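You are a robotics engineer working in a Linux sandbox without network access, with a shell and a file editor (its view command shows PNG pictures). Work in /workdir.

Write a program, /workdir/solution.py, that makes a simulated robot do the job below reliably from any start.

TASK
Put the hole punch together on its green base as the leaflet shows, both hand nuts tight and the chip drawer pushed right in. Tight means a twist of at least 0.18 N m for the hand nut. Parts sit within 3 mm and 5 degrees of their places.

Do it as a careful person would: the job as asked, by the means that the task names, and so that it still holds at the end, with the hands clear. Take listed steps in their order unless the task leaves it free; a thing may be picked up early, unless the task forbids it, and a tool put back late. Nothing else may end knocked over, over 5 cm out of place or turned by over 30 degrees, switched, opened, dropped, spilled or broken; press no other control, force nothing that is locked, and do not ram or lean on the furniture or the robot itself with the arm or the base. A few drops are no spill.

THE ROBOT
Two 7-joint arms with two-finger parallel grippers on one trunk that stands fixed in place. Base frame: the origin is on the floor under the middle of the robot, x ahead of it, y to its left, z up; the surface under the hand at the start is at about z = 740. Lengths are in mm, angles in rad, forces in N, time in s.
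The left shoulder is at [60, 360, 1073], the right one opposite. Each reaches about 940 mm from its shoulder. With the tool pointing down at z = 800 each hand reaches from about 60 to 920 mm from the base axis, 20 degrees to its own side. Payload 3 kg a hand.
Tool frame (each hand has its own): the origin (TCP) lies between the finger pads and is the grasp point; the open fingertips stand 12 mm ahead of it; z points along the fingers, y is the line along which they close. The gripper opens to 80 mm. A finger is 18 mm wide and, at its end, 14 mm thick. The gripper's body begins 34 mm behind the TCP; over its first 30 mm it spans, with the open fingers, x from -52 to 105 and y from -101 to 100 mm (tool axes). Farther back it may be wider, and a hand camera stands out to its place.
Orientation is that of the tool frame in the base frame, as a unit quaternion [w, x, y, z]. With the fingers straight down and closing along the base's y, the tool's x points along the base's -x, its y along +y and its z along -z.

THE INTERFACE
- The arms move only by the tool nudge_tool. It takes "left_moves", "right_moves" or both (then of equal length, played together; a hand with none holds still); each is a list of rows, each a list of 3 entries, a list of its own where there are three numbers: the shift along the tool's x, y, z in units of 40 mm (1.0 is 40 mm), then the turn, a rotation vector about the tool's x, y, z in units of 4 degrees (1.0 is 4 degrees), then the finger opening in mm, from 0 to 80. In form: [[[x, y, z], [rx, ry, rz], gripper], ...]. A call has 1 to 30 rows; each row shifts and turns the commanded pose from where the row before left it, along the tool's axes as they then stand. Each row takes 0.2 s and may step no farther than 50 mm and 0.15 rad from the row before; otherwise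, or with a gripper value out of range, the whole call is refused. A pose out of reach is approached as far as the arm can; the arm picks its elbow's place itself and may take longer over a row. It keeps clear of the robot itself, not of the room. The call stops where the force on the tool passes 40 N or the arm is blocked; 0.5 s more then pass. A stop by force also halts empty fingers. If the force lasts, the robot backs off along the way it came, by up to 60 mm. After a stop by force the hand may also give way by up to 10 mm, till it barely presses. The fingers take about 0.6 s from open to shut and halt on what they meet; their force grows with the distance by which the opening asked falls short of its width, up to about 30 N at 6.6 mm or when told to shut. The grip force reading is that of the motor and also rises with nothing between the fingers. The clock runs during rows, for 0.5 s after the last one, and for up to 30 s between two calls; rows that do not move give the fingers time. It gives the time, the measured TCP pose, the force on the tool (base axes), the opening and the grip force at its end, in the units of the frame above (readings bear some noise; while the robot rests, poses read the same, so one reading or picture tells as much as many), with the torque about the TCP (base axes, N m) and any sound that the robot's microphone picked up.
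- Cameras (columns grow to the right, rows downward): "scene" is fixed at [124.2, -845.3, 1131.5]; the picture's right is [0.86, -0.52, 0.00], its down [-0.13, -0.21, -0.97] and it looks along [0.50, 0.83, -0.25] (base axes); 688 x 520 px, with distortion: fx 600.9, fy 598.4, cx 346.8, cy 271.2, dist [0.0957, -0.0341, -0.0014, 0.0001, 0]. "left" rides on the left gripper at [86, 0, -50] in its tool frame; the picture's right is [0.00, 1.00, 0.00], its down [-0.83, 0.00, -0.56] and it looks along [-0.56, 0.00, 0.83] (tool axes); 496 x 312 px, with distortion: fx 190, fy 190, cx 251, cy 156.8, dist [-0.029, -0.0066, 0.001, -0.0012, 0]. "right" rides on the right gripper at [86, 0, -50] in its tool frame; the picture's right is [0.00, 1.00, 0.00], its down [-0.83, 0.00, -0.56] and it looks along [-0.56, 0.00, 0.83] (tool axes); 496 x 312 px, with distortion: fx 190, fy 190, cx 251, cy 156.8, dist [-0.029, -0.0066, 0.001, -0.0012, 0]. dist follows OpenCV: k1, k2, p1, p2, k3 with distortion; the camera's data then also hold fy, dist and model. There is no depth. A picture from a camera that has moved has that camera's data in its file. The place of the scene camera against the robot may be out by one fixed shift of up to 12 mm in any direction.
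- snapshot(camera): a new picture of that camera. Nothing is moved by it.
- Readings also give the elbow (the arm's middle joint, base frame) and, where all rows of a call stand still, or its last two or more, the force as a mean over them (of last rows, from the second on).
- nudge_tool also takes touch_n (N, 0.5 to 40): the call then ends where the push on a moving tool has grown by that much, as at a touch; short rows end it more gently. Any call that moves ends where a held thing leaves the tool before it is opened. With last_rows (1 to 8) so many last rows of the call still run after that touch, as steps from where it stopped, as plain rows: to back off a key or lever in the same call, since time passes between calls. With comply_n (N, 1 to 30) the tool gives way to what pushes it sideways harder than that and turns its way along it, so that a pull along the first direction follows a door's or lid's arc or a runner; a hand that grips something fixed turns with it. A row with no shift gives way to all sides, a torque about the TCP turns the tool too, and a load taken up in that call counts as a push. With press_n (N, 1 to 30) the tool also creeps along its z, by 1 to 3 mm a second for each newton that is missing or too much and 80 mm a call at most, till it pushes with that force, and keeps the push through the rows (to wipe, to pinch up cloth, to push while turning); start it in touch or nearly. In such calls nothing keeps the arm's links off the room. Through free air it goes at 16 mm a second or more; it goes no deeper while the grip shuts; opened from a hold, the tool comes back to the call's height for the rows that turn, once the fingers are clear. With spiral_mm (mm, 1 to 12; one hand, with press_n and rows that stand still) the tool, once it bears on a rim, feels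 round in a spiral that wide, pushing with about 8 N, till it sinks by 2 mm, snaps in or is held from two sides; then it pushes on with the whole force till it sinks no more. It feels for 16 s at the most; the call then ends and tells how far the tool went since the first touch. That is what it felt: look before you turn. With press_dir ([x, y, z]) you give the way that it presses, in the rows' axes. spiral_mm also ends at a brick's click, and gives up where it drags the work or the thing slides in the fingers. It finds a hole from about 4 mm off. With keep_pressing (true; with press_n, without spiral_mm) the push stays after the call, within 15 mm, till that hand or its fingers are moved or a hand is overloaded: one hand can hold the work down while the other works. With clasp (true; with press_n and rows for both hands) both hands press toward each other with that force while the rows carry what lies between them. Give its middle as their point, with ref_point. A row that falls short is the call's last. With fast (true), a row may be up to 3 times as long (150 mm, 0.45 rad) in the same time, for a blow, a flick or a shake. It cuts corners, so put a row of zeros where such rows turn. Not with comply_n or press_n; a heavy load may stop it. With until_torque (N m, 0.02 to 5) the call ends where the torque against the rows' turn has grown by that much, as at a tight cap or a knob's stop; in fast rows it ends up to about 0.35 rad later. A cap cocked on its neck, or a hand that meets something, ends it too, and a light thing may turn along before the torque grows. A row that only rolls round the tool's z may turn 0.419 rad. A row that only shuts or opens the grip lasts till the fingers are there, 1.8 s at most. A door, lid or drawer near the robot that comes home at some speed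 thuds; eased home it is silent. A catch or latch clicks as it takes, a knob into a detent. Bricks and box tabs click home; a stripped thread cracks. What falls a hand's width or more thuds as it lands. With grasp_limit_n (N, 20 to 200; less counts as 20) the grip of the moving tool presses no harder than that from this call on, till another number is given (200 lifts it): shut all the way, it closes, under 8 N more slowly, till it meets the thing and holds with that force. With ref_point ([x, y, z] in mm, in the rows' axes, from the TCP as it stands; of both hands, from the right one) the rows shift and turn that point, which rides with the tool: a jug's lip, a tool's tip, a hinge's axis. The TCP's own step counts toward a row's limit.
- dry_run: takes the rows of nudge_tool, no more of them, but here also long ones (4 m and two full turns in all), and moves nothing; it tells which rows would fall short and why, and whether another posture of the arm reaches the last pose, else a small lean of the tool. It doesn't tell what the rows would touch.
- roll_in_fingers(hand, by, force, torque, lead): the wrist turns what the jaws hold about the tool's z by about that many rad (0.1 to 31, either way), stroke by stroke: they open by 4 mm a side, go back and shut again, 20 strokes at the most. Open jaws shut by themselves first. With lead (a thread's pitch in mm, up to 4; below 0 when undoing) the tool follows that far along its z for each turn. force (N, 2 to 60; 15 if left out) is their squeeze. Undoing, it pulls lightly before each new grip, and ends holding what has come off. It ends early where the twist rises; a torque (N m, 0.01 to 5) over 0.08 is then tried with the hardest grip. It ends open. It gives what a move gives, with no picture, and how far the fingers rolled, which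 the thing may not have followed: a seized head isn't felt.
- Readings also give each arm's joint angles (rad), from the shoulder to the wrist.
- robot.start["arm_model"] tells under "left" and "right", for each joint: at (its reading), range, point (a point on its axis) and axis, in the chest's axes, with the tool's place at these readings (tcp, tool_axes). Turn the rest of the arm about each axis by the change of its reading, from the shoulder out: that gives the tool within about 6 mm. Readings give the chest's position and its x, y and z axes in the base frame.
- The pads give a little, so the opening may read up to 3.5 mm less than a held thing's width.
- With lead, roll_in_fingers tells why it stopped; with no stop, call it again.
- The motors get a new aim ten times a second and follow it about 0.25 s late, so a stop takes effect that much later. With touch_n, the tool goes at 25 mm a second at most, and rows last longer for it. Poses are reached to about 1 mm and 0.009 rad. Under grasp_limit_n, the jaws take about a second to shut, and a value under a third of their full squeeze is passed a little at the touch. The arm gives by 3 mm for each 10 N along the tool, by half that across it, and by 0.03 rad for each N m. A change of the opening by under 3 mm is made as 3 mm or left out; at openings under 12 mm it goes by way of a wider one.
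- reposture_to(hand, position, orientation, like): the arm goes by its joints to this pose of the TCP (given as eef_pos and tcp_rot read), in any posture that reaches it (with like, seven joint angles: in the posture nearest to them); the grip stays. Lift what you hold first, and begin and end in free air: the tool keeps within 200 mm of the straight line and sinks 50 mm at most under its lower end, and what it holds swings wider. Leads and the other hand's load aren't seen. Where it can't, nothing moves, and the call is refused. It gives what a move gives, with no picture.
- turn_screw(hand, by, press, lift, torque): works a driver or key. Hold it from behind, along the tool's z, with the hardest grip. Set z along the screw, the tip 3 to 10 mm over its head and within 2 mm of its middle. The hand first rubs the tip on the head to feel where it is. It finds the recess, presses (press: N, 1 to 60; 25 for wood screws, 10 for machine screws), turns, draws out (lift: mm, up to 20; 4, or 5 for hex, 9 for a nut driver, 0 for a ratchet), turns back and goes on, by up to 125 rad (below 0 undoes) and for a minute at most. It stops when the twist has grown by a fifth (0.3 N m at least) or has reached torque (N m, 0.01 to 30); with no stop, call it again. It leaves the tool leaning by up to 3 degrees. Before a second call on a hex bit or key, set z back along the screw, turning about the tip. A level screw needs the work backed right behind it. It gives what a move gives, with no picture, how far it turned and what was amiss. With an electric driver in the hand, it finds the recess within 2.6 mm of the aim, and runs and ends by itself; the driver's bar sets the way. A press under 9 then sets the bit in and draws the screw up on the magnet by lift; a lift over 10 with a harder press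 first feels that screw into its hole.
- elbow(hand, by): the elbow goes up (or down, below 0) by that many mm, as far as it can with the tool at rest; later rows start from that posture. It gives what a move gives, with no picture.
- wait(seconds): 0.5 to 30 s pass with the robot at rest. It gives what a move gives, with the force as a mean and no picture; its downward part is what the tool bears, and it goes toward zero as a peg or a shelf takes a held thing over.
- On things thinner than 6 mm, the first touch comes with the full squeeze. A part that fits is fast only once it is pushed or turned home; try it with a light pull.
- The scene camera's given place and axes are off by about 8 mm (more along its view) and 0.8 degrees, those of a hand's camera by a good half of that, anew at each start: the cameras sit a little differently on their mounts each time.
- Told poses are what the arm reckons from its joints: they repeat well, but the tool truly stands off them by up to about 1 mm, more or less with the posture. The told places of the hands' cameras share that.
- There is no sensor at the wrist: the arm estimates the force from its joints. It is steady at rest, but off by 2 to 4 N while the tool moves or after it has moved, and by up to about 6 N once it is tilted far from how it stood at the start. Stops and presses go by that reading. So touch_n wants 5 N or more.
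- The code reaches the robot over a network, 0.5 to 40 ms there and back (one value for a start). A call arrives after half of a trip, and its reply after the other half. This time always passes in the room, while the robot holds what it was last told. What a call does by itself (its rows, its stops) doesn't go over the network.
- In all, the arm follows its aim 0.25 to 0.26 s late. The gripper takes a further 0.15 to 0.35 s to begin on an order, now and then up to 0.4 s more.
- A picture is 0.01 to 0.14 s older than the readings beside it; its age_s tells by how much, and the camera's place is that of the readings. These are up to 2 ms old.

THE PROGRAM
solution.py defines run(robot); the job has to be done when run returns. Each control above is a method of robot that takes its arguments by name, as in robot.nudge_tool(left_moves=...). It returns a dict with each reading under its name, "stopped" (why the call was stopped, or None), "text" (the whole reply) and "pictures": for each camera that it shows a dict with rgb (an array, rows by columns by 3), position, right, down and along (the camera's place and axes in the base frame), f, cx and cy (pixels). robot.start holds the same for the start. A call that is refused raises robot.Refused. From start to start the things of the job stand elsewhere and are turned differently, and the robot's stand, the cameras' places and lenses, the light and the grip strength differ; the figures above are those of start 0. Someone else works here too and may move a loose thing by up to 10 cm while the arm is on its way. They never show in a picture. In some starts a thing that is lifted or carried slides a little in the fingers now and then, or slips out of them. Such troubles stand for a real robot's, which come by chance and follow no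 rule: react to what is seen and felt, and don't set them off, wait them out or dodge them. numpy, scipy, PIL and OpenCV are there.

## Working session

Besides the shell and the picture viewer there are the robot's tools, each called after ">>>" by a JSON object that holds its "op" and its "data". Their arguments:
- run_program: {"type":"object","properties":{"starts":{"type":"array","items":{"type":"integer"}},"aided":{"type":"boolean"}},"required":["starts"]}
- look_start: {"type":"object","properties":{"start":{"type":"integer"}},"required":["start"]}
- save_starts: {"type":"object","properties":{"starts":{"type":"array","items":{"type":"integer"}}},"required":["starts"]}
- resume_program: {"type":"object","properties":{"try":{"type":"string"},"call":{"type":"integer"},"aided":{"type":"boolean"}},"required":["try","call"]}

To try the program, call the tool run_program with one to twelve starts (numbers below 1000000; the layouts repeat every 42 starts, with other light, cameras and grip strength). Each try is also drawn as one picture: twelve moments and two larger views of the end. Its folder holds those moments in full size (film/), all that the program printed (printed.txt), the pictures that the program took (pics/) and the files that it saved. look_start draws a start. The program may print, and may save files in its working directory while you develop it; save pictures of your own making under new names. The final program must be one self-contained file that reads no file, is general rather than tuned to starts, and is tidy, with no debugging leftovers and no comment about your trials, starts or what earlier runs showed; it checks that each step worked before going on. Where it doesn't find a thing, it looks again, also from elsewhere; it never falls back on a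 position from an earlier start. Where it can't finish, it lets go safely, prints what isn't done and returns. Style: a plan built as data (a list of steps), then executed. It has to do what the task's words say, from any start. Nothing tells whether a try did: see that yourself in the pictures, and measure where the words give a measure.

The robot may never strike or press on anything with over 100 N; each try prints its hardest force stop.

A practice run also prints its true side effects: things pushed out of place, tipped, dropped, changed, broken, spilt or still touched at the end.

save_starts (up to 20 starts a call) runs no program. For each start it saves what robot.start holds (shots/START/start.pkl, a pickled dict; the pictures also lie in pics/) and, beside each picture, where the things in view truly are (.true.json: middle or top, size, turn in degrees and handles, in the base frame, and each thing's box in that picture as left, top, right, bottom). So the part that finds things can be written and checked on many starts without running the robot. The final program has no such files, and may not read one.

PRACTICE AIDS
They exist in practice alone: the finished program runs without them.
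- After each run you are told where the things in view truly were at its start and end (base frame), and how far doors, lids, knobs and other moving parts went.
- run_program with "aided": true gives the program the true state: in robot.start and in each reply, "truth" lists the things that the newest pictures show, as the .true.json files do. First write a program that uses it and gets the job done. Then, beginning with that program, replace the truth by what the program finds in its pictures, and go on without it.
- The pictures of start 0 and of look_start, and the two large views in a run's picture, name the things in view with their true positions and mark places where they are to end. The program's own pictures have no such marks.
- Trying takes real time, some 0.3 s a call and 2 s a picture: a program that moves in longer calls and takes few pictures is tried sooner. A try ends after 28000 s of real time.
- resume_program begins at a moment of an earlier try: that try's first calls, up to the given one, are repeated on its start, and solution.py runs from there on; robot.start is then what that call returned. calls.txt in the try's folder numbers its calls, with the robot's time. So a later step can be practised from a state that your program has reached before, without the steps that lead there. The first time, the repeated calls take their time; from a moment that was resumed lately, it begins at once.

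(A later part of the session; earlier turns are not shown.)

```bash
cd /workdir; ls runs/025_start0; wc -l runs/025_start0/notes.txt; head -130 runs/025_start0/notes.txt | cut -c1-170
```

```text
cal.pkl
calls.txt
film
film.png
log.pkl
notes.txt
pics
printed.txt
solution.py
765 runs/025_start0/notes.txt
0 STEP find the base and the parts
34 base [680.5 100.  739.6] -90.04623451960795 0.5287232978579012
34   found board 1 (array([ 681., -115.,  752.]), 0.32)
34   found die plate 1 (array([674., 255., 751.]), 0.33)
34   found guide block 1 (array([655., 385., 781.]), 0.26)
34   found slat rest 1 (array([676., 294., 743.]), 0.27)
34   found press bar 1 (array([541.,  89., 758.]), 0.29)
34   found chip drawer 1 (array([ 799., -330.,  747.]), 0.48)
34   found hand nut 2 (array([801., -56., 747.]), 0.42) (array([ 763., -173.,  755.]), 0.31)
34   found spacer 2 (array([ 614., -161.,  758.]), 0.29) (array([ 658., -161.,  758.]), 0.24)
34   found spring 4 (array([ 545., -119.,  752.]), 0.52) (array([769., 191., 752.]), 0.52) (array([ 801., -190.,  752.]), 0.51) (array([501., -84., 753.]), 0.45)
34   found pin 4 (array([752., 174., 745.]), 0.36) (array([737., 112., 744.]), 0.35) (array([510.,  -4., 745.]), 0.27) (array([437., -35., 746.]), 0.25)
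34 STEP lay the die plate over the studs
34 MOVE die plate fit left [673.8 255.4 750.5] -> [680.5 100.  767.6] w 44 49.0 cost 2 4 0
36   refit die plate 0.33 [673.1 255.3 751.4] [-0.7 -0.1  0.9] tilt 1
38   at grip [ 0.5 -0.3 -0.1] None
39   width 43.9 [-3.3 -0.6  2. ]
42   in hand 0.51 [-0.4 -0.   1.8] [-0.4 -0.2  0.2]
42   correction 0.44 [ 0.2 -0.  -0. ]
42   off [-1.5  1.3  1.8] 0.7
44   in hand 0.51 [-1.3 -0.1  2.3] [-0.3 -0.4  0.1]
44   correction 0.57 [ 0.   0.1 -0. ]
44   off [0.6 0.5 0.7] 0.3
46   off [-0.6  0.4 -0.4] 0.3
46   TRUE [681.0, 101.0, 818.0] est [680.9  99.6 816.7] yaw -90.0 tilt 0
47   insert 42.6 of 41.8 [ 0.6 -2.6 -1.5] None
50   refit die plate 0.36 [680.4  99.2 769.1] [-0.1 -0.8 -1.5] tilt 1
50   TRUE [680.0, 100.0, 771.0] est [680.5 100.  770.6] yaw -90.0 tilt 0
50 STEP drop a spacer on each stud
50 MOVE spacer fit right [ 658.5 -161.   758. ] -> [692.5  22.  773.6] w 20 32.0 cost 0 1 0
54   refit spacer 0.36 [ 658.1 -161.3  757.5] [-0.3 -0.4 -0.5] tilt 1
56   at grip [0.4 0.3 0.1] None
57   width 17.8 [0.8 0.8 1.8]
60   in hand 0.55 [-0.9  0.  -0.5] [ 0.1 -0.4 -0. ]
60   correction 0.43 [-0.1 -0.  -0.2]
60   off [-0.2 -0.4 -0.8] 0.4
60   TRUE [692.0, 23.0, 818.0] est [692.5  22.4 816.8] yaw -84.0 tilt 0
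61   insert 35.5 of 35.8 [1.2 0.4 1.7] None
64   refit spacer 0.52 [692.7  21.8 776.3] [ 0.3 -0.1  0.2] tilt 0
64   TRUE [692.0, 22.0, 776.0] est [692.5  22.  776.1] yaw -84.0 tilt 0
64 MOVE spacer fit left [ 614.3 -161.1  758.3] -> [692.6 178.  773.6] w 20 32.0 cost 0 2 0
66 travel True None [ 379.3 -478.6 1084.5] [ 380. -480. 1080.]
68 travel True None [ 616.6 -159.5  805. ] [ 614.3 -161.1  806.8]
69   refit spacer 0.35 [ 614.1 -161.3  757.7] [-0.3 -0.1 -0.5] tilt 3
71   at grip [ 0.4 -0.3 -0.4] None
72   width 18.1 [-1.4  0.6  2.7]
76   in hand 0.42 [-0.3  0.1  0.5] [ 0.   0.8 -0. ]
76   correction 0.63 [-0.4 -0.5  0.1]
76   off [-0.8  0.2 -0.6] 0.7
78   in hand 0.43 [-0.2  0.   0.4] [-0.   1.1 -0. ]
78   correction 0.65 [-0.1 -0.4  0.2]
78   off [-0.  -0.2 -0. ] 0.2
78   TRUE [692.0, 178.0, 817.0] est [692.5 177.7 816.4] yaw 174.0 tilt 1
79   insert 37.4 of 35.8 [-1.7 -1.1  1.7] None
82   refit spacer 0.52 [692.5 178.  776. ] [-0.1  0.1 -0.1] tilt 0
82   TRUE [692.0, 178.0, 776.0] est [692.6 178.  776.1] yaw 174.0 tilt 0
82 STEP move parts away that the punch would shut in
82 MOVE pin lift left [752.5 173.5 745.5] -> [443.4 129.  742.8] w 14 22.0 cost 1 2 0
84   refit pin 0.37 [752.4 173.9 745.3] [-0.1  0.4 -0.2] tilt 85
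86   at grip [ 0.  -0.3  0.4] None
87   width 12.4 [-1.5 -0.5  0.4]
93   refit pin 0.40 [453.1 151.4 744.9] [-2.5  1.5 -0.6] tilt 87
93   TRUE [453.0, 151.0, 745.0] est [453.1 151.4 744.9] yaw 155.0 tilt 84
93 MOVE pin lift left [737.  112.2 744.3] -> [442.7  29.1 742.8] w 51 63.0 cost 4 7 0
95   refit pin 0.33 [736.4 112.3 744.2] [-0.6  0.1 -0.1] tilt 81
97   at grip [ 0.4 -0.5  0.5] None
98   width 24.8 [18.6 -4.2  9.4]
99 reposture left [ 0.4  0.9 -0.   1.4  0.   0.8  0.4] [ 0.6  0.5  0.   2.5  0.   0.1 -2.3]
106   refit pin 0.01 [433.5  52.2 746.3] [ 2.3  2.1 -1.6] tilt 83
106 look_around [431.2  50.1 747.9]
110   refit press bar 0.19 [541.6  89.1 758. ] [ 0.5 -0.  -0.3] tilt 0
110   refit spring 0.47 [501.3 -85.  752.3] [ 0.  -0.6 -0.6] tilt 6
110   refit pin 0.19 [511.2  -4.2 745.2] [ 1.4 -0.2 -0.2] tilt 80
110   refit pin 0.31 [436.5 -35.7 745.8] [-0.9 -0.3  0.3] tilt 85
110   refit pin 0.43 [453.1 151.9 744.9] [ 0.   0.5 -0. ] tilt 87
110   found pin 1 (array([445.,  29., 746.]), 0.26)
110   TRUE [446.0, 29.0, 745.0] est [445.4  29.2 745.7] yaw 5.0 tilt 84
110 STEP set the guide block on the spacers
110 MOVE guide block fit left [654.7 385.5 781.1] -> [680.5 100.  778.6] w 44 56.0 cost 0 0 0
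112   refit guide block 0.33 [654.4 385.5 781.2] [-0.3  0.   0.1] tilt 4
114   at grip [ 0.5 -0.2 -0.2] None
115   width 43.9 [ 1.2 -0.7  1.5]
118   in hand 0.48 [2.1 0.  1.5] [-0.4  3.5  0.1]
118   correction 0.31 [0.  0.  0.1]
118   off [-1.4 -2.3 -5.5] 3.2
120   in hand 0.45 [2.1 0.  1.5] [-0.4  3.5  0.1]
120   correction 0.06 [-0.5  0.   0. ]
120   off [0.3 0.6 1. ] 0.5
122   off [ 0.5 -0.5 -0.3] 0.2
122   TRUE [680.0, 100.0, 849.0] est [680.1 100.3 848.7] yaw -90.0 tilt 0
123   insert 35.5 of 35.0 [-1.3 -0.2 -2.6] None
126   refit guide block 0.30 [679.6 100.1 813.7] [-0.9  0.2  0.1] tilt 1
126   TRUE [679.0, 100.0, 814.0] est [679.6 100.1 813.7] yaw -90.0 tilt 3
126 STEP start a hand nut on each stud
126 MOVE hand nut fit right [ 763.3 -173.3  755.1] -> [692.5  22.  803.6] w 30 42.0 cost 0 0 0
130   refit hand nut 0.27 [ 763.9 -173.4  755.5] [ 0.6 -0.1  0.4] tilt 1
132   at grip [-0.4 -0.3  0.2] None
133   width 28.6 [1.9 0.8 1. ]
136   in hand 0.39 [-1.6 -0.  -0.2] [0.1 0.1 0. ]
136   correction 0.22 [-0.6 -0.2  0.1]
136   off [ 0.6  0.4 -0.4] 0.7
138   in hand 0.39 [-1.5 -0.  -0.2] [ 0.1 -0.1  0. ]
138   correction 0.19 [-0.3 -0.1  0. ]
138   off [-0.2 -0.5 -0.3] 0.3
138   TRUE [691.0, 22.0, 823.0] est [692.3  22.4 822. ] yaw -84.0 tilt 0
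139   insert 9.8 of 10.0 [3.5 1.7 2.7] None
142   refit hand nut 0.38 [692.8  21.7 811.9] [ 0.4 -0.3  0.3] tilt 0
142   TRUE [692.0, 22.0, 812.0] est [692.5  22.  811.6] yaw -84.0 tilt 0
142 MOVE hand nut fit right [801.4 -55.6 747.1] -> [692.6 178.  803.6] w 30 42.0 cost 1 0 1
145   refit hand nut 0.31 [801.  -56.  747.7] [-0.4 -0.3  0.6] tilt 1
147   at grip [-0.4  0.4  0.2] None
148   width 29.2 [0.3 0.  1.9]
151   in hand 0.40 [ 0.3 -0.1 -0.4] [ 0.3  0.2 -0.1]
151   correction 0.50 [-0.2 -0.3 -0.2]
151   off [ 1.1  0.3 -0.7] 0.3
153   in hand 0.40 [ 0.2 -0.1 -0.4] [ 0.2  0.1 -0. ]
153   correction 0.48 [-0.2 -0.  -0. ]
153   off [-0.8  0.3 -0. ] 0.3
155   off [ 0.  -0.2  0.3] 0.5
155   TRUE [692.0, 178.0, 822.0] est [692.4 178.2 821.3] yaw -85.0 tilt 1
156   insert 9.8 of 10.0 [ 0.8 -1.5  1.3] stopped in row 5 (right hand): the force on the tool changed by as much as was asked; the commanded pose now lies on the row's l
159   refit hand nut 0.37 [692.2 177.6 812.1] [-0.4 -0.4  0.5] tilt 0
159   TRUE [692.0, 178.0, 812.0] est [692.6 178.  811.6] yaw -85.0 tilt 0
159 STEP turn both hand nuts tight
159 reposture right [ 0.9  1.1 -0.3  1.   0.4  0.9 -0.3] [-0.4 -0.7  0.   2.7  0.   1.1 -0.4]
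164   correction 0.57 [ 0.1 -0.5 -0.6]
167   stroke 0 90 28.3 [-4.6  0.7  1.7] 0.04 [-1.4 -0.2  0.3] None
169   stroke 1 90 29.4 [-10.8   2.3   3.9] 0.04 [-2.2 -0.9 -0.5] None
171   stroke 2 90 28.1 [-18.1  -3.9   3.2] -0.08 [-3.6 -2.4  0.4] None
173   stroke 3 90 28.1 [-25.1  -3.    6.8] 0.02 [-0.7  0.4  0.2] None
```

```bash
cd /workdir; sed -n '131,330p' runs/025_start0/notes.txt | cut -c1-130 | awk '!/stroke/ || (NR%2==0)' | head -150; tail -8 runs/025_start0/notes.txt
```

```text
177   stroke 5 59 28.1 [-4.1  1.2  5.4] 0.02 [-1.8 -3.5 -0.7] stopped in row 10 (left hand): the force
181   stroke 7 90 28.1 [-19.1  -1.9   4.4] 0.07 [-3.1 -1.8  0.3] None
185   stroke 9 90 28.1 [-33.3  -7.6   7.4] 0.14 [-5.5 -4.1 -1.1] None
189   stroke 11 91 29.2 [-10.7  -0.8   3.5] -0.07 [-2.2 -0.7 -1. ] None
193   stroke 13 90 29.4 [-28.3  -4.3   6.2] -0.08 [-3.4 -2.1 -0.4] None
197   stroke 15 41 28.1 [-5.7 -1.8  3.2] -0.06 [ 0.1 -8.9  0.2] stopped in row 6 (left hand): the force 
201   stroke 17 90 29.2 [-14.6  -0.8   3.2] -0.09 [-1.9 -0.7  0.7] None
205   stroke 19 89 28.1 [-26.2   0.5   6.8] -0.07 [-0.1  1.1 -0.2] None
209   stroke 21 90 29.4 [-3.9 -0.5  1.7] -0.09 [-1.5 -0.2 -1.2] None
213   stroke 23 90 29.2 [-20.1  -3.6   3.7] 0.04 [-3.3 -2.  -0.5] None
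217   stroke 25 71 27.9 [-5.5  0.7  1.4] -0.03 [-2.  -2.4 -0.5] stopped in row 11 (left hand): the force
221   stroke 27 90 29.2 [-16.4  -1.7   5.8] 0.02 [-2.3 -1.1 -0.1] None
225   stroke 29 89 27.9 [-35.   -5.9   9.4] 0.07 [-4.3 -3.1  0. ] None
229   stroke 31 91 27.9 [-8.2 -1.1  0.5] -0.08 [-1.8 -0.4 -1.5] None
233   stroke 33 82 27.9 [1.  0.2 0.1] -0.1 [-2.8 -2.3 -0.6] stopped in row 12 (left hand): the torqu
238   TRUE [692.0, 178.0, 805.0] est [692.6 178.  804.6] yaw -98.0 tilt 0
240   correction 0.71 [0.2 0.1 0.1]
243   stroke 0 90 28.1 [-5.2 -1.3  1.8] 0.04 [-1.2 -0.3 -0.1] None
247   stroke 2 90 28.1 [-13.   -0.1   2.6] -0.11 [-2.1 -1.2 -0.2] None
251   stroke 4 90 28.1 [-25.7  -2.1   3.2] -0.01 [-1.2 -0.3 -0.3] None
255   stroke 6 68 28.1 [-7.5  3.9  3. ] -0.01 [-3.5 -6.3  0. ] stopped in row 10 (left hand): the force
259   stroke 8 90 29.4 [-13.   -2.    5.2] 0.12 [-2.2 -1.2 -0.2] None
263   stroke 10 90 28.1 [-28.5  -3.9   7.5] 0.04 [-3.  -2.  -0.1] None
267   stroke 12 56 28.1 [-4.5  0.1  4.4] 0.01 [-1.7 -5.7 -0.8] stopped in row 9 (left hand): the force 
271   stroke 14 90 28.1 [-12.5  -1.8   2.8] -0.1 [-1.9 -1.   0.3] None
275   stroke 16 90 28.1 [-22.8  -6.7   5.3] -0.11 [-2.5 -2.  -0.3] None
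279   stroke 18 75 28.1 [-2.9  3.4  3.3] -0.09 [-3.9 -5.4 -0.7] stopped in row 12 (left hand): the force
283   stroke 20 90 29.2 [-11.4  -0.9   4.5] 0.03 [-1.9 -1.2 -0.4] None
287   stroke 22 90 28.1 [-25.6  -1.4   5.7] -0.06 [-2.2 -1.6  0.6] None
291   stroke 24 90 28.1 [-31.8  -6.1   5.5] 0.08 [-3.4 -2.7 -0.6] None
295   stroke 26 91 28.1 [-4.9 -2.8 -0.3] 0.02 [-1.5 -0.6 -0.9] None
299   stroke 28 90 28.1 [-16.9  -1.2   4.4] -0.02 [-2.3 -1.7  0.7] None
303   stroke 30 90 27.9 [-30.5  -6.1   3.3] 0.04 [-2.5 -1.8 -0.5] None
307   stroke 32 91 28.1 [-6.8  5.2  2.6] 0.13 [-2.  -1.2 -0.4] None
311   stroke 34 90 27.9 [-17.6   0.3   4. ] 0.09 [-3.1 -2.5  0. ] None
316   TRUE [692.0, 22.0, 806.0] est [692.5  22.  804.6] yaw 109.0 tilt 0
316 STEP stand a spring in each counterbore
316 MOVE spring fit left [768.8 191.4 752.2] -> [670.5  84.  792.6] w 12 24.0 cost 0 0 0
318   refit spring 0.34 [769.  191.4 751.5] [ 0.2  0.  -0.6] tilt 3
320   at grip [ 0.5 -0.6  0.4] None
321   width 10.5 [-0.9 -0.8  2.2]
325   in hand 0.23 [-0.1  0.1  0.1] [-0.  -0.2  0. ]
325   correction 0.35 [ 0.8 -0.6  0.2]
325   off [-0.   0.2 -0.4] 0.5
325   TRUE [671.0, 83.0, 815.0] est [671.2  83.1 814.2] yaw 142.0 tilt 0
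326   insert 8.8 of 8.0 [-0.2 -1.1  0.9] None
329   refit spring 0.40 [671.   83.4 805.1] [ 0.5 -0.6 -0.5] tilt 0
329   TRUE [671.0, 84.0, 806.0] est [670.5  84.  805.6] yaw 142.0 tilt 0
329 MOVE spring fit left [501.3 -85.  752.3] -> [670.5 116.  792.6] w 12 24.0 cost 0 0 0
331   refit spring 0.59 [500.8 -84.8 751.4] [-0.5  0.2 -0.9] tilt 3
333   at grip [ 0.8 -0.2  0.5] None
334   width 11.1 [-0.9  1.1  0.1]
338   in hand 0.35 [-0.2 -0.  -0.2] [ 0.1  0.  -0. ]
338   correction 0.35 [ 0.6 -0.8  0.4]
338   off [ 0.1 -0.5 -1.8] 0.2
340   in hand 0.33 [-0.3  0.1 -0.1] [-0.  -0.3 -0. ]
340   correction 0.35 [ 0.3 -0.7  0.6]
340   off [-0.4 -0.2  0.5] 0.6
342   off [0.4 0.2 0.1] 0.3
342   TRUE [670.0, 115.0, 815.0] est [670.4 115.1 814.1] yaw 23.0 tilt 0
343   insert 8.7 of 8.0 [ 0.3  0.7 -0.7] None
346   refit spring 0.37 [671.  114.8 805.2] [ 0.5 -1.2 -0.4] tilt 1
346   TRUE [670.0, 115.0, 806.0] est [670.5 116.  805.6] yaw 23.0 tilt 0
346 MOVE spring fit right [ 801.2 -189.8  752.1] -> [670.5  52.  792.6] w 12 24.0 cost 1 0 3
349   refit spring 0.68 [ 802.1 -189.5  751.3] [ 0.9  0.4 -0.8] tilt 2
351   at grip [-0.7  0.8  0.2] None
352   width 10.5 [-0.9 -1.2  0.7]
355   in hand 0.65 [-0.3  0.  -0.3] [ 0.   0.2 -0. ]
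355   correction 0.45 [ 0.4 -0.5  0.3]
355   off [-0.3 -1.3 -0.1] 0.1
357   in hand 0.61 [-0.4 -0.  -0.2] [ 0.1  0.1 -0. ]
357   correction 0.48 [ 0.2 -0.5  0.1]
357   off [-0.  -0.3 -0.4] 0.2
357   TRUE [670.0, 50.0, 816.0] est [670.7  51.9 814.1] yaw 97.0 tilt 0
358   insert 5.8 of 8.0 [-0.3 -0.3  4.4] None
360   in hand 0.70 [ 0.  0. -0.] [0.  0.2 0. ]
360   correction 0.51 [ 0.2 -0.5  0.3]
360   off [-0.1 -0.5  2.4] 0.2
362   in hand 0.65 [ 0.1 -0.  -0.1] [ 0.1  0.4 -0. ]
362   correction 0.44 [ 0.2 -0.4  0.2]
362   off [ 0.5  0.8 -1.1] 0.3
364   off [-0.3 -0.2  0.3] 0.2
364   TRUE [671.0, 50.0, 815.0] est [671.1  51.7 813.4] yaw 97.0 tilt 1
365   insert 4.7 of 8.0 [ 0.5 -0.4  3.2] stopped in row 5 (right hand): the force on the tool changed by as much as was asked; the
367   in hand 0.65 [ 0.   0.1 -0. ] [0.  0.2 0. ]
367   correction 0.46 [ 0.2 -0.2  0.2]
367   off [-0.3 -0.4  0.9] 0.1
369   in hand 0.67 [ 0.1  0.  -0.1] [ 0.   0.4 -0. ]
369   correction 0.44 [ 0.4 -0.1  0.2]
369   off [-0.2 -0.  -0.4] 0.2
369   TRUE [670.0, 50.0, 815.0] est [671.1  51.9 814.2] yaw 97.0 tilt 1
370   insert 5.6 of 8.0 [ 0.  -1.1  4.6] None
372   in hand 0.67 [-0.1  0.   0. ] [-0. -0.  0.]
372   correction 0.45 [ 0.3 -0.4  0.2]
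372   off [-0.4 -0.1  2. ] 0.2
374   in hand 0.69 [ 0.  0. -0.] [ 0.   0.1 -0. ]
374   correction 0.50 [ 0.2 -0.4  0.2]
374   off [ 0.2 -0.5  0.2] 0.3
376   off [-0.3  0.3 -0.4] 0.2
376   TRUE [670.0, 50.0, 816.0] est [671.   51.3 814.2] yaw 97.0 tilt 1
377   insert 5.6 of 8.0 [-1.4 -1.3  4.5] None
384   refit spring 0.65 [555.6  25.2 750.4] [ 0.1  0.6 -2.4] tilt 0
384   TRUE [556.0, 23.0, 753.0] est [555.6  25.2 750.4] yaw 113.0 tilt 0
384 MOVE spring fit right [ 544.8 -119.2  751.7] -> [670.5  52.  792.6] w 12 24.0 cost 3 0 1
386   refit spring 0.63 [ 545.5 -118.7  751.3] [ 0.7  0.5 -0.4] tilt 2
388   at grip [0.8 0.9 0.2] None
389   width 10.9 [-1.3 -0.2  0.4]
392   in hand 0.59 [-0.4 -0.3  0.3] [ 0.4 -0.8 -0.1]
392   correction 0.38 [ 0.6 -0.3  0.3]
392   off [-0.6 -0.2 -0.2] 1.0
394   in hand 0.61 [-0.6 -0.2  0.4] [ 0.3 -1.1 -0.1]
394   correction 0.39 [ 0.4 -0.5  0.2]
394   off [ 0.1 -0.4  0.5] 0.5
394   TRUE [670.0, 50.0, 815.0] est [670.9  51.8 813.3] yaw 64.0 tilt 1
395   insert 5.4 of 8.0 [ 0.5 -1.2  7.7] None
397   in hand 0.57 [ 0.7  0.2 -0.2] [-0.1  1.2  0.1]
397   correction 0.43 [ 0.2 -0.3  0.3]
397   off [0.4 0.5 2.4] 0.9
399   in hand 0.66 [ 0.8  0.2 -0.2] [-0.1  1.4  0.1]
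399   correction 0.38 [ 0.5 -0.5  0.3]
399   off [0.4 0.5 0.6] 0.5
401   off [ 0.5 -0.3  0. ] 0.2
403   off [-0.4 -0.2  0. ] 0.3
403   TRUE [671.0, 50.0, 816.0] est [671.4  51.6 813.9] yaw 63.0 tilt 2
404   insert 5.8 of 8.0 [ 0.1 -1.   5.3] None
406   in hand 0.52 [-0.1 -0.1 -0. ] [ 0.2  0.4 -0.1]
406   correction 0.39 [ 0.3 -0.5  0.2]
406   off [-0.2  0.   2.2] 0.2
408   in hand 0.52 [ 0.1 -0.  -0.1] [ 0.1  0.6 -0. ]
408   correction 0.37 [ 0.3 -0.5  0.2]
408   off [ 0.1  0.1 -0.4] 0.3
408   TRUE [670.0, 50.0, 816.0] est [670.7  51.4 814.2] yaw 57.0 tilt 2
409   insert 6.2 of 8.0 [ 0.7 -0.8  5.7] None
411   in hand 0.54 [ 0.   0.1 -0.1] [-0.   0.5  0. ]
411   correction 0.40 [ 0.3 -0.4  0.2]
411   off [ 0.3 -0.   1.5] 0.8
413   in hand 0.54 [ 0.1  0.1 -0. ] [0.  0.2 0. ]
413   correction 0.41 [ 0.5 -0.3  0.2]
413   off [-0.2 -0.1  0.1] 0.4
413   TRUE [671.0, 50.0, 815.0] est [671.1  51.7 813.7] yaw 56.0 tilt 2
414   insert 5.7 of 8.0 [ 0.9 -2.4  7. ] None
421   refit spring 0.69 [555.4 -50.6 750.4] [ 0.1 -0.5 -2.3] tilt 2
421   TRUE [556.0, -52.0, 753.0] est [555.4 -50.6 750.4] yaw 71.0 tilt 0
421 MOVE spring fit right [555.6  25.2 750.4] -> [670.5  52.  792.6] w 12 24.0 cost 1 0 3
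423   refit spring 0.67 [557.6  24.4 750.4] [ 1.9 -0.8  0. ] tilt 1
425   at grip [-0.1  0.  -0.1] None
426   width 10.7 [0.9 0.5 1. ]
429   in hand 0.64 [ 0.6 -0.  -1.1] [ 0.1  1.6 -0. ]
429   correction 0.46 [ 0.3 -0.5  0.1]
429   off [-0.9  0.4 -0.1] 1.5
           ~~~~~~~~~~~~^^
Refused: row 1 steps farther than a row can; nothing moved

890 END real 1568 s, in calls 1466 s
```

```bash
cd /workdir && wc -l src/*.py && cat src/00_head.py src/10_geometry.py src/15_solids.py
```

```text
   20 src/00_head.py
   60 src/10_geometry.py
  181 src/15_solids.py
   95 src/20_arm.py
  133 src/30_camera.py
   67 src/35_hand.py
  139 src/40_fit.py
  170 src/45_find.py
   71 src/50_room.py
  212 src/55_plan.py
  114 src/60_steps.py
  138 src/70_motion.py
  245 src/80_job.py
 1645 total
"""Puts the four-hole punch together on its green base, in the order of the leaflet.

Lengths are in mm and angles in degrees unless named otherwise. A pose is a 4 x 4 matrix.
The frame of a part has z up as the part sits in the punch, x along the row of pins and y
toward the back of the punch.
"""
import copy
import functools
import itertools
from dataclasses import dataclass, field

import cv2
import numpy as np
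from scipy import ndimage, signal
from scipy.spatial.transform import Rotation

X, Y, Z = np.eye(3)
SIDES = ("left", "right")
TABLE = 740.0
MARGINS = (1, 2.3, 3.7, 5.5, 14)


# ---------------------------------------------------------------- poses

def shift(x=0.0, y=0.0, z=0.0):
    pose = np.eye(4)
    pose[:3, 3] = x, y, z
    return pose


def spin(axis, degrees=1.0):
    """The rotation by the vector axis * degrees."""
    pose = np.eye(4)
    pose[:3, :3] = cv2.Rodrigues(np.radians(np.asarray(axis, float) * degrees))[0]
    return pose


def placed(pose, position):
    return np.c_[pose[:, :3], [*position, 1.0]]


def inverse(pose):
    return np.linalg.inv(pose)


def apply(pose, points):
    return np.asarray(points) @ pose[:3, :3].T + pose[:3, 3]


def unit(vectors):
    return vectors / np.maximum(np.linalg.norm(vectors, axis=-1, keepdims=True), 1e-9)


def turn_vector(pose):
    return Rotation.from_matrix(pose[..., :3, :3]).as_rotvec(degrees=True)


def angle_between(a, b):
    return np.degrees(np.arccos(np.clip(unit(a) @ unit(b), -1, 1)))


def distance(a, b):
    return np.linalg.norm(a[:3, 3] - b[:3, 3])


def bearing(vector):
    return np.degrees(np.arctan2(vector[1], vector[0]))


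def wrapped(degrees):
    return (degrees + 180) % 360 - 180


def swing(start, end):
    """The shortest rotation that takes one direction to another."""
    axis = np.cross(start, end)
    return spin(unit(axis) if np.linalg.norm(axis) > 1e-9 else X, angle_between(start, end))


DOWN = spin(Y, 180)


# ---------------------------------------------------------------- shapes

@dataclass
class Solid:
    """A box or an upright cylinder in the frame of its part. A hole has only its top rim seen."""
    pose: np.ndarray
    half: np.ndarray
    round: bool
    colour: str

    def corners(self):
        return self.filling(self.half.min() if self.round else 1e4)

    def edges(self, pitch):
        """Rows of: a point on an edge, the edge's direction and the normals of its two faces."""
        sides = 24 if self.round else 4
        turns = (np.arange(sides + 1) + 0.5) * 2 * np.pi / sides
        ring = np.c_[np.cos(turns), np.sin(turns), 0 * turns]
        corners = (ring * 1.005 if self.round else np.sign(ring)) * self.half
        normals = unit(np.cross(np.diff(corners, axis=0), Z))
        top, rows = Z * self.half, []
        for i, normal in enumerate(normals):
            for a, b, other in ((corners[i] + top, corners[i + 1] + top, Z),
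                                (corners[i] - top, corners[i + 1] - top, -Z),
                                (corners[i] - top, corners[i] + top, normals[i - 1])):
                count = max(1, int(np.linalg.norm(b - a) / pitch))
                rows += [(a + (b - a) * (k + 1) / (count + 1), unit(b - a), normal, other) for k in range(count)]
        rows = np.array(rows) @ self.pose[:3, :3].T
        rows[:, 0] += self.pose[:3, 3]
        return rows

    def filling(self, pitch):
        """Points that fill the solid up to its faces."""
        grid = np.stack(np.meshgrid(*[np.linspace(-1, 1, 2 + int(2 * h / pitch)) for h in self.half]), -1).reshape(-1, 3)
        if self.round:
            grid[:, :2] *= np.abs(grid[:, :2]).max(axis=1, keepdims=True) / np.hypot(*grid[:, :2].T)[:, None].clip(1e-9)
        return apply(self.pose, grid * self.half)


def box(x, y, z, colour=""):
    return Solid(shift(*np.mean([x, y, z], axis=1)), np.ptp([x, y, z], axis=1) / 2, False, colour)


def rod(x, y, diameter, z, colour=""):
    return Solid(shift(x, y, np.mean(z)), np.array([diameter, diameter, np.ptp(z)]) / 2, True, colour)


class Solids:
    """Solids put in their places, for questions about many points at once."""

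    def __init__(self, groups):
        pairs = [(pose, solid) for pose, solids in groups for solid in solids]
        self.frames = inverse(np.reshape([pose @ solid.pose for pose, solid in pairs], (-1, 4, 4)))
        self.half = np.reshape([solid.half for _, solid in pairs], (-1, 1, 3))
        self.round = np.array([solid.round for _, solid in pairs], bool)

    def local(self, points):
        return points @ self.frames[:, :3, :3].transpose(0, 2, 1) + self.frames[:, None, :3, 3]

    def crossed(self, starts, ends):
        return self.entries(starts, ends) < 1

    def entries(self, starts, ends):
        """For each line from a start to its end: the share of the way up to the first solid, or 1."""
        origin = self.local(starts) / self.half
        way = self.local(np.atleast_2d(ends)) / self.half - origin + 1e-9
        first, second = (-1 - origin) / way, (1 - origin) / way
        near, far = np.minimum(first, second).max(axis=2), np.maximum(first, second).min(axis=2)
        origin, way = origin[self.round, :, :2], way[self.round, :, :2]
        a, b, c = (way * way).sum(2), (way * origin).sum(2), (origin * origin).sum(2) - 1
        root = np.sqrt(np.maximum(b * b - a * c, 0))
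        near[self.round] = np.maximum(near[self.round], (-b - root) / a)
        far[self.round] = np.minimum(far[self.round], (-b + root) / a)
        return np.where((near < far) & (far > 0), near, 1).min(axis=0, initial=1)

    def gaps(self, points):
        """The distance of each point from the nearest solid, below 0 inside it."""
        local = np.abs(self.local(points))
        local[self.round, :, 0] = np.hypot(local[self.round, :, 0], local[self.round, :, 1])
        local[self.round, :, 1] = 0
        beyond = local - self.half
        gaps = np.linalg.norm(np.maximum(beyond, 0), axis=2) + np.minimum(beyond.max(axis=2), 0)
        return gaps.min(axis=0, initial=1e3)


class Kind:
    """The shape of one sort of thing."""

    def __init__(self, name, solids, holes=(), pitch=4.0, lies=(0,), lifts=(0, 8), lookalikes=()):
        """lies: the tilts about x in which it may rest; lifts: the heights of what it may rest on;
        lookalikes: turns that hardly change its look from above."""
        self.lookalikes = lookalikes
        self.name, self.solids, self.holes, self.lies, self.lifts = name, solids, holes, lies, lifts
        self.round = all(solid.round and not solid.pose[:2, 3].any() for solid in solids)
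        self.colour = solids[0].colour
        self.points = np.concatenate([solid.filling(pitch) for solid in solids])
        cores = [apply(solid.pose, apply(inverse(solid.pose), solid.filling(pitch)) * (1 - 1.2 / solid.half).clip(0.3))
                 for solid in solids if solid.colour == self.colour]
        self.core = np.random.default_rng(0).permutation(np.concatenate(cores))[:120]
        self.middle = (self.points.min(axis=0) + self.points.max(axis=0)) / 2
        self.radius = np.linalg.norm(self.points - self.middle, axis=1).max()
        rims = [hole.edges(pitch) for hole in holes]
        rims = [rim[rim[:, 3, 2] > 0.5] * [[1], [1], [-1], [1]] for rim in rims]
        edges = [solid.edges(pitch) for solid in solids] + rims
        self.edges = np.concatenate(edges)
        self.edge_colours = np.repeat([solid.colour for solid in (*solids, *holes)], [len(e) for e in edges])
        self.rim = np.arange(len(self.edges)) >= len(self.edges) - sum(map(len, rims))

    def keep_edges(self, chosen):
        self.edges, self.edge_colours, self.rim = self.edges[chosen], self.edge_colours[chosen], self.rim[chosen]


@dataclass(eq=False)
class Thing:
    kind: Kind
    pose: np.ndarray
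    support: float = 0.0

    @property
    def middle(self):
        return apply(self.pose, self.kind.middle)

    @property
    def tilt(self):
        return angle_between(self.pose[:3, 2], Z)

    def tops(self):
        """The corner of the thing's footprint, and its height there for every square millimetre and margin."""
        points = apply(self.pose, self.kind.points)
        low, high = points.min(axis=0).astype(int) - MARGINS[-1] - 1, points.max(axis=0).astype(int) + MARGINS[-1] + 3
        above = np.mgrid[low[0]:high[0], low[1]:high[1], high[2]:high[2] + 1].reshape(3, -1).T
        depth = high[2] - TABLE
        heights = high[2] - depth * solids_of([self]).entries(above, above - depth * Z)
        heights = heights.reshape(high[:2] - low[:2]).astype(np.float32)
        radii = np.hypot(*np.mgrid[-MARGINS[-1]:MARGINS[-1] + 1, -MARGINS[-1]:MARGINS[-1] + 1])
        return low[:2], np.dstack([cv2.dilate(heights, np.uint8(radii <= margin)) for margin in MARGINS])


def solids_of(things):
    return Solids([(thing.pose, thing.kind.solids) for thing in things])


REVERSED = [(0, 0, 180)]
PROPPED = [(22, 0, 0), (-22, 0, 0), (0, 22, 0), (0, -22, 0)]
ROW = [(x, -10) for x in (-48, -16, 16, 48)]
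STUDS = [(-78, 12), (78, 12)]
POSTS = [(-32, 12), (32, 12)]

BASE = Kind("base", [box((-107.8, 107.8), (-44.8, 44.8), (0.4, 28), "green"),
                     *[rod(x, y, 8, (28, 70), "steel") for x, y in STUDS]],
            [rod(x, y, 8, (20, 28), "green") for x, y in ROW], pitch=5, lifts=(0,), lookalikes=REVERSED)
DIE = Kind("die plate", [box((-90, 90), (-22, 22), (0, 6), "slate")],
           [*[rod(x, y, 6.4, (0, 6), "slate") for x, y in ROW], *[rod(x, y, 8.6, (0, 6), "slate") for x, y in STUDS]],
           lookalikes=REVERSED)
SPACER = Kind("spacer", [rod(0, 0, 20, (0, 5), "yellow")], [rod(0, 0, 8.6, (0, 5), "yellow")],
              pitch=2.5, lifts=(0, 8, 16))
GUIDE = Kind("guide block", [box((-90, 90), (-22, 22), (0, 18), "steel"),
                             *[rod(x, y, 8, (18, 70), "steel") for x, y in POSTS]],
             [*[rod(x, y, 12.8, (14, 18), "steel") for x, y in ROW],
              *[rod(x, y, 8.6, (0, 18), "steel") for x, y in STUDS]], lookalikes=REVERSED)
NUT = Kind("hand nut", [rod(0, 0, 28, (0, 16), "black")], [rod(0, 0, 8, (0, 16), "black")], pitch=3, lookalikes=PROPPED)
SPRING = Kind("spring", [rod(0, 0, 11.6, (0, 26), "yellow")], pitch=2.5, lies=(0, 90))
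PIN = Kind("pin", [rod(0, 0, 14, (40, 49), "steel"), rod(0, 0, 6, (3, 40), "steel"), rod(0, 0, 4.4, (0, 3), "steel")],
           pitch=2.5, lies=(84, 0, 180))
BAR = Kind("press bar", [box((-62, 62), (-11, 11), (0, 12), "red"),
                         *[box((x - 10, x + 10), (11, 31), (0, 12), "red") for x, _ in POSTS],
                         rod(0, 0, 15, (12, 23), "black"), rod(0, 0, 35, (23, 38), "black")],
           [rod(x, 22, 8.6, (0, 12), "red") for x, _ in POSTS])
DRAWER = Kind("chip drawer", [box((-63, 63), (-20, 47), (0, 16), "blue"), box((-12, 12), (-46, -20), (0, 16), "blue")])
BOARD = Kind("board", [box((-88, 88), (-68, 68), (0, 8), "wood"), box((-82, 82), (34, 58), (8, 28), "wood"),
                       *[rod(x, 0, 6, (8, 20), "steel") for x in (-66, -22, 22, 66)],
                       *[rod(x, -46, 12, (8, 16), "wood") for x in (-66, -22)]],
             [rod(x, 46, 7, (8, 28), "wood") for x in (-66, -22, 22, 66)], pitch=5, lifts=(0,), lookalikes=REVERSED)
REST = Kind("slat rest", [*[box((-51, 51), (y - 6, y + 6), (0, 4), "wood") for y in (-62, 62)],
                          *[box((x - 5, x + 5), (-68, 68), (0, 8), "wood") for x in (-56, 56)]], pitch=5, lifts=(0,))
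PADS = Kind("pads", [box((-9.47, 9.47), (y, y + 7.74), (-4.74, 9.33), "black") for y in (-48.74, 41)], pitch=0.4)
PADS.keep_edges(np.abs(PADS.edges[:, 0, 1]) > 42.5)
```

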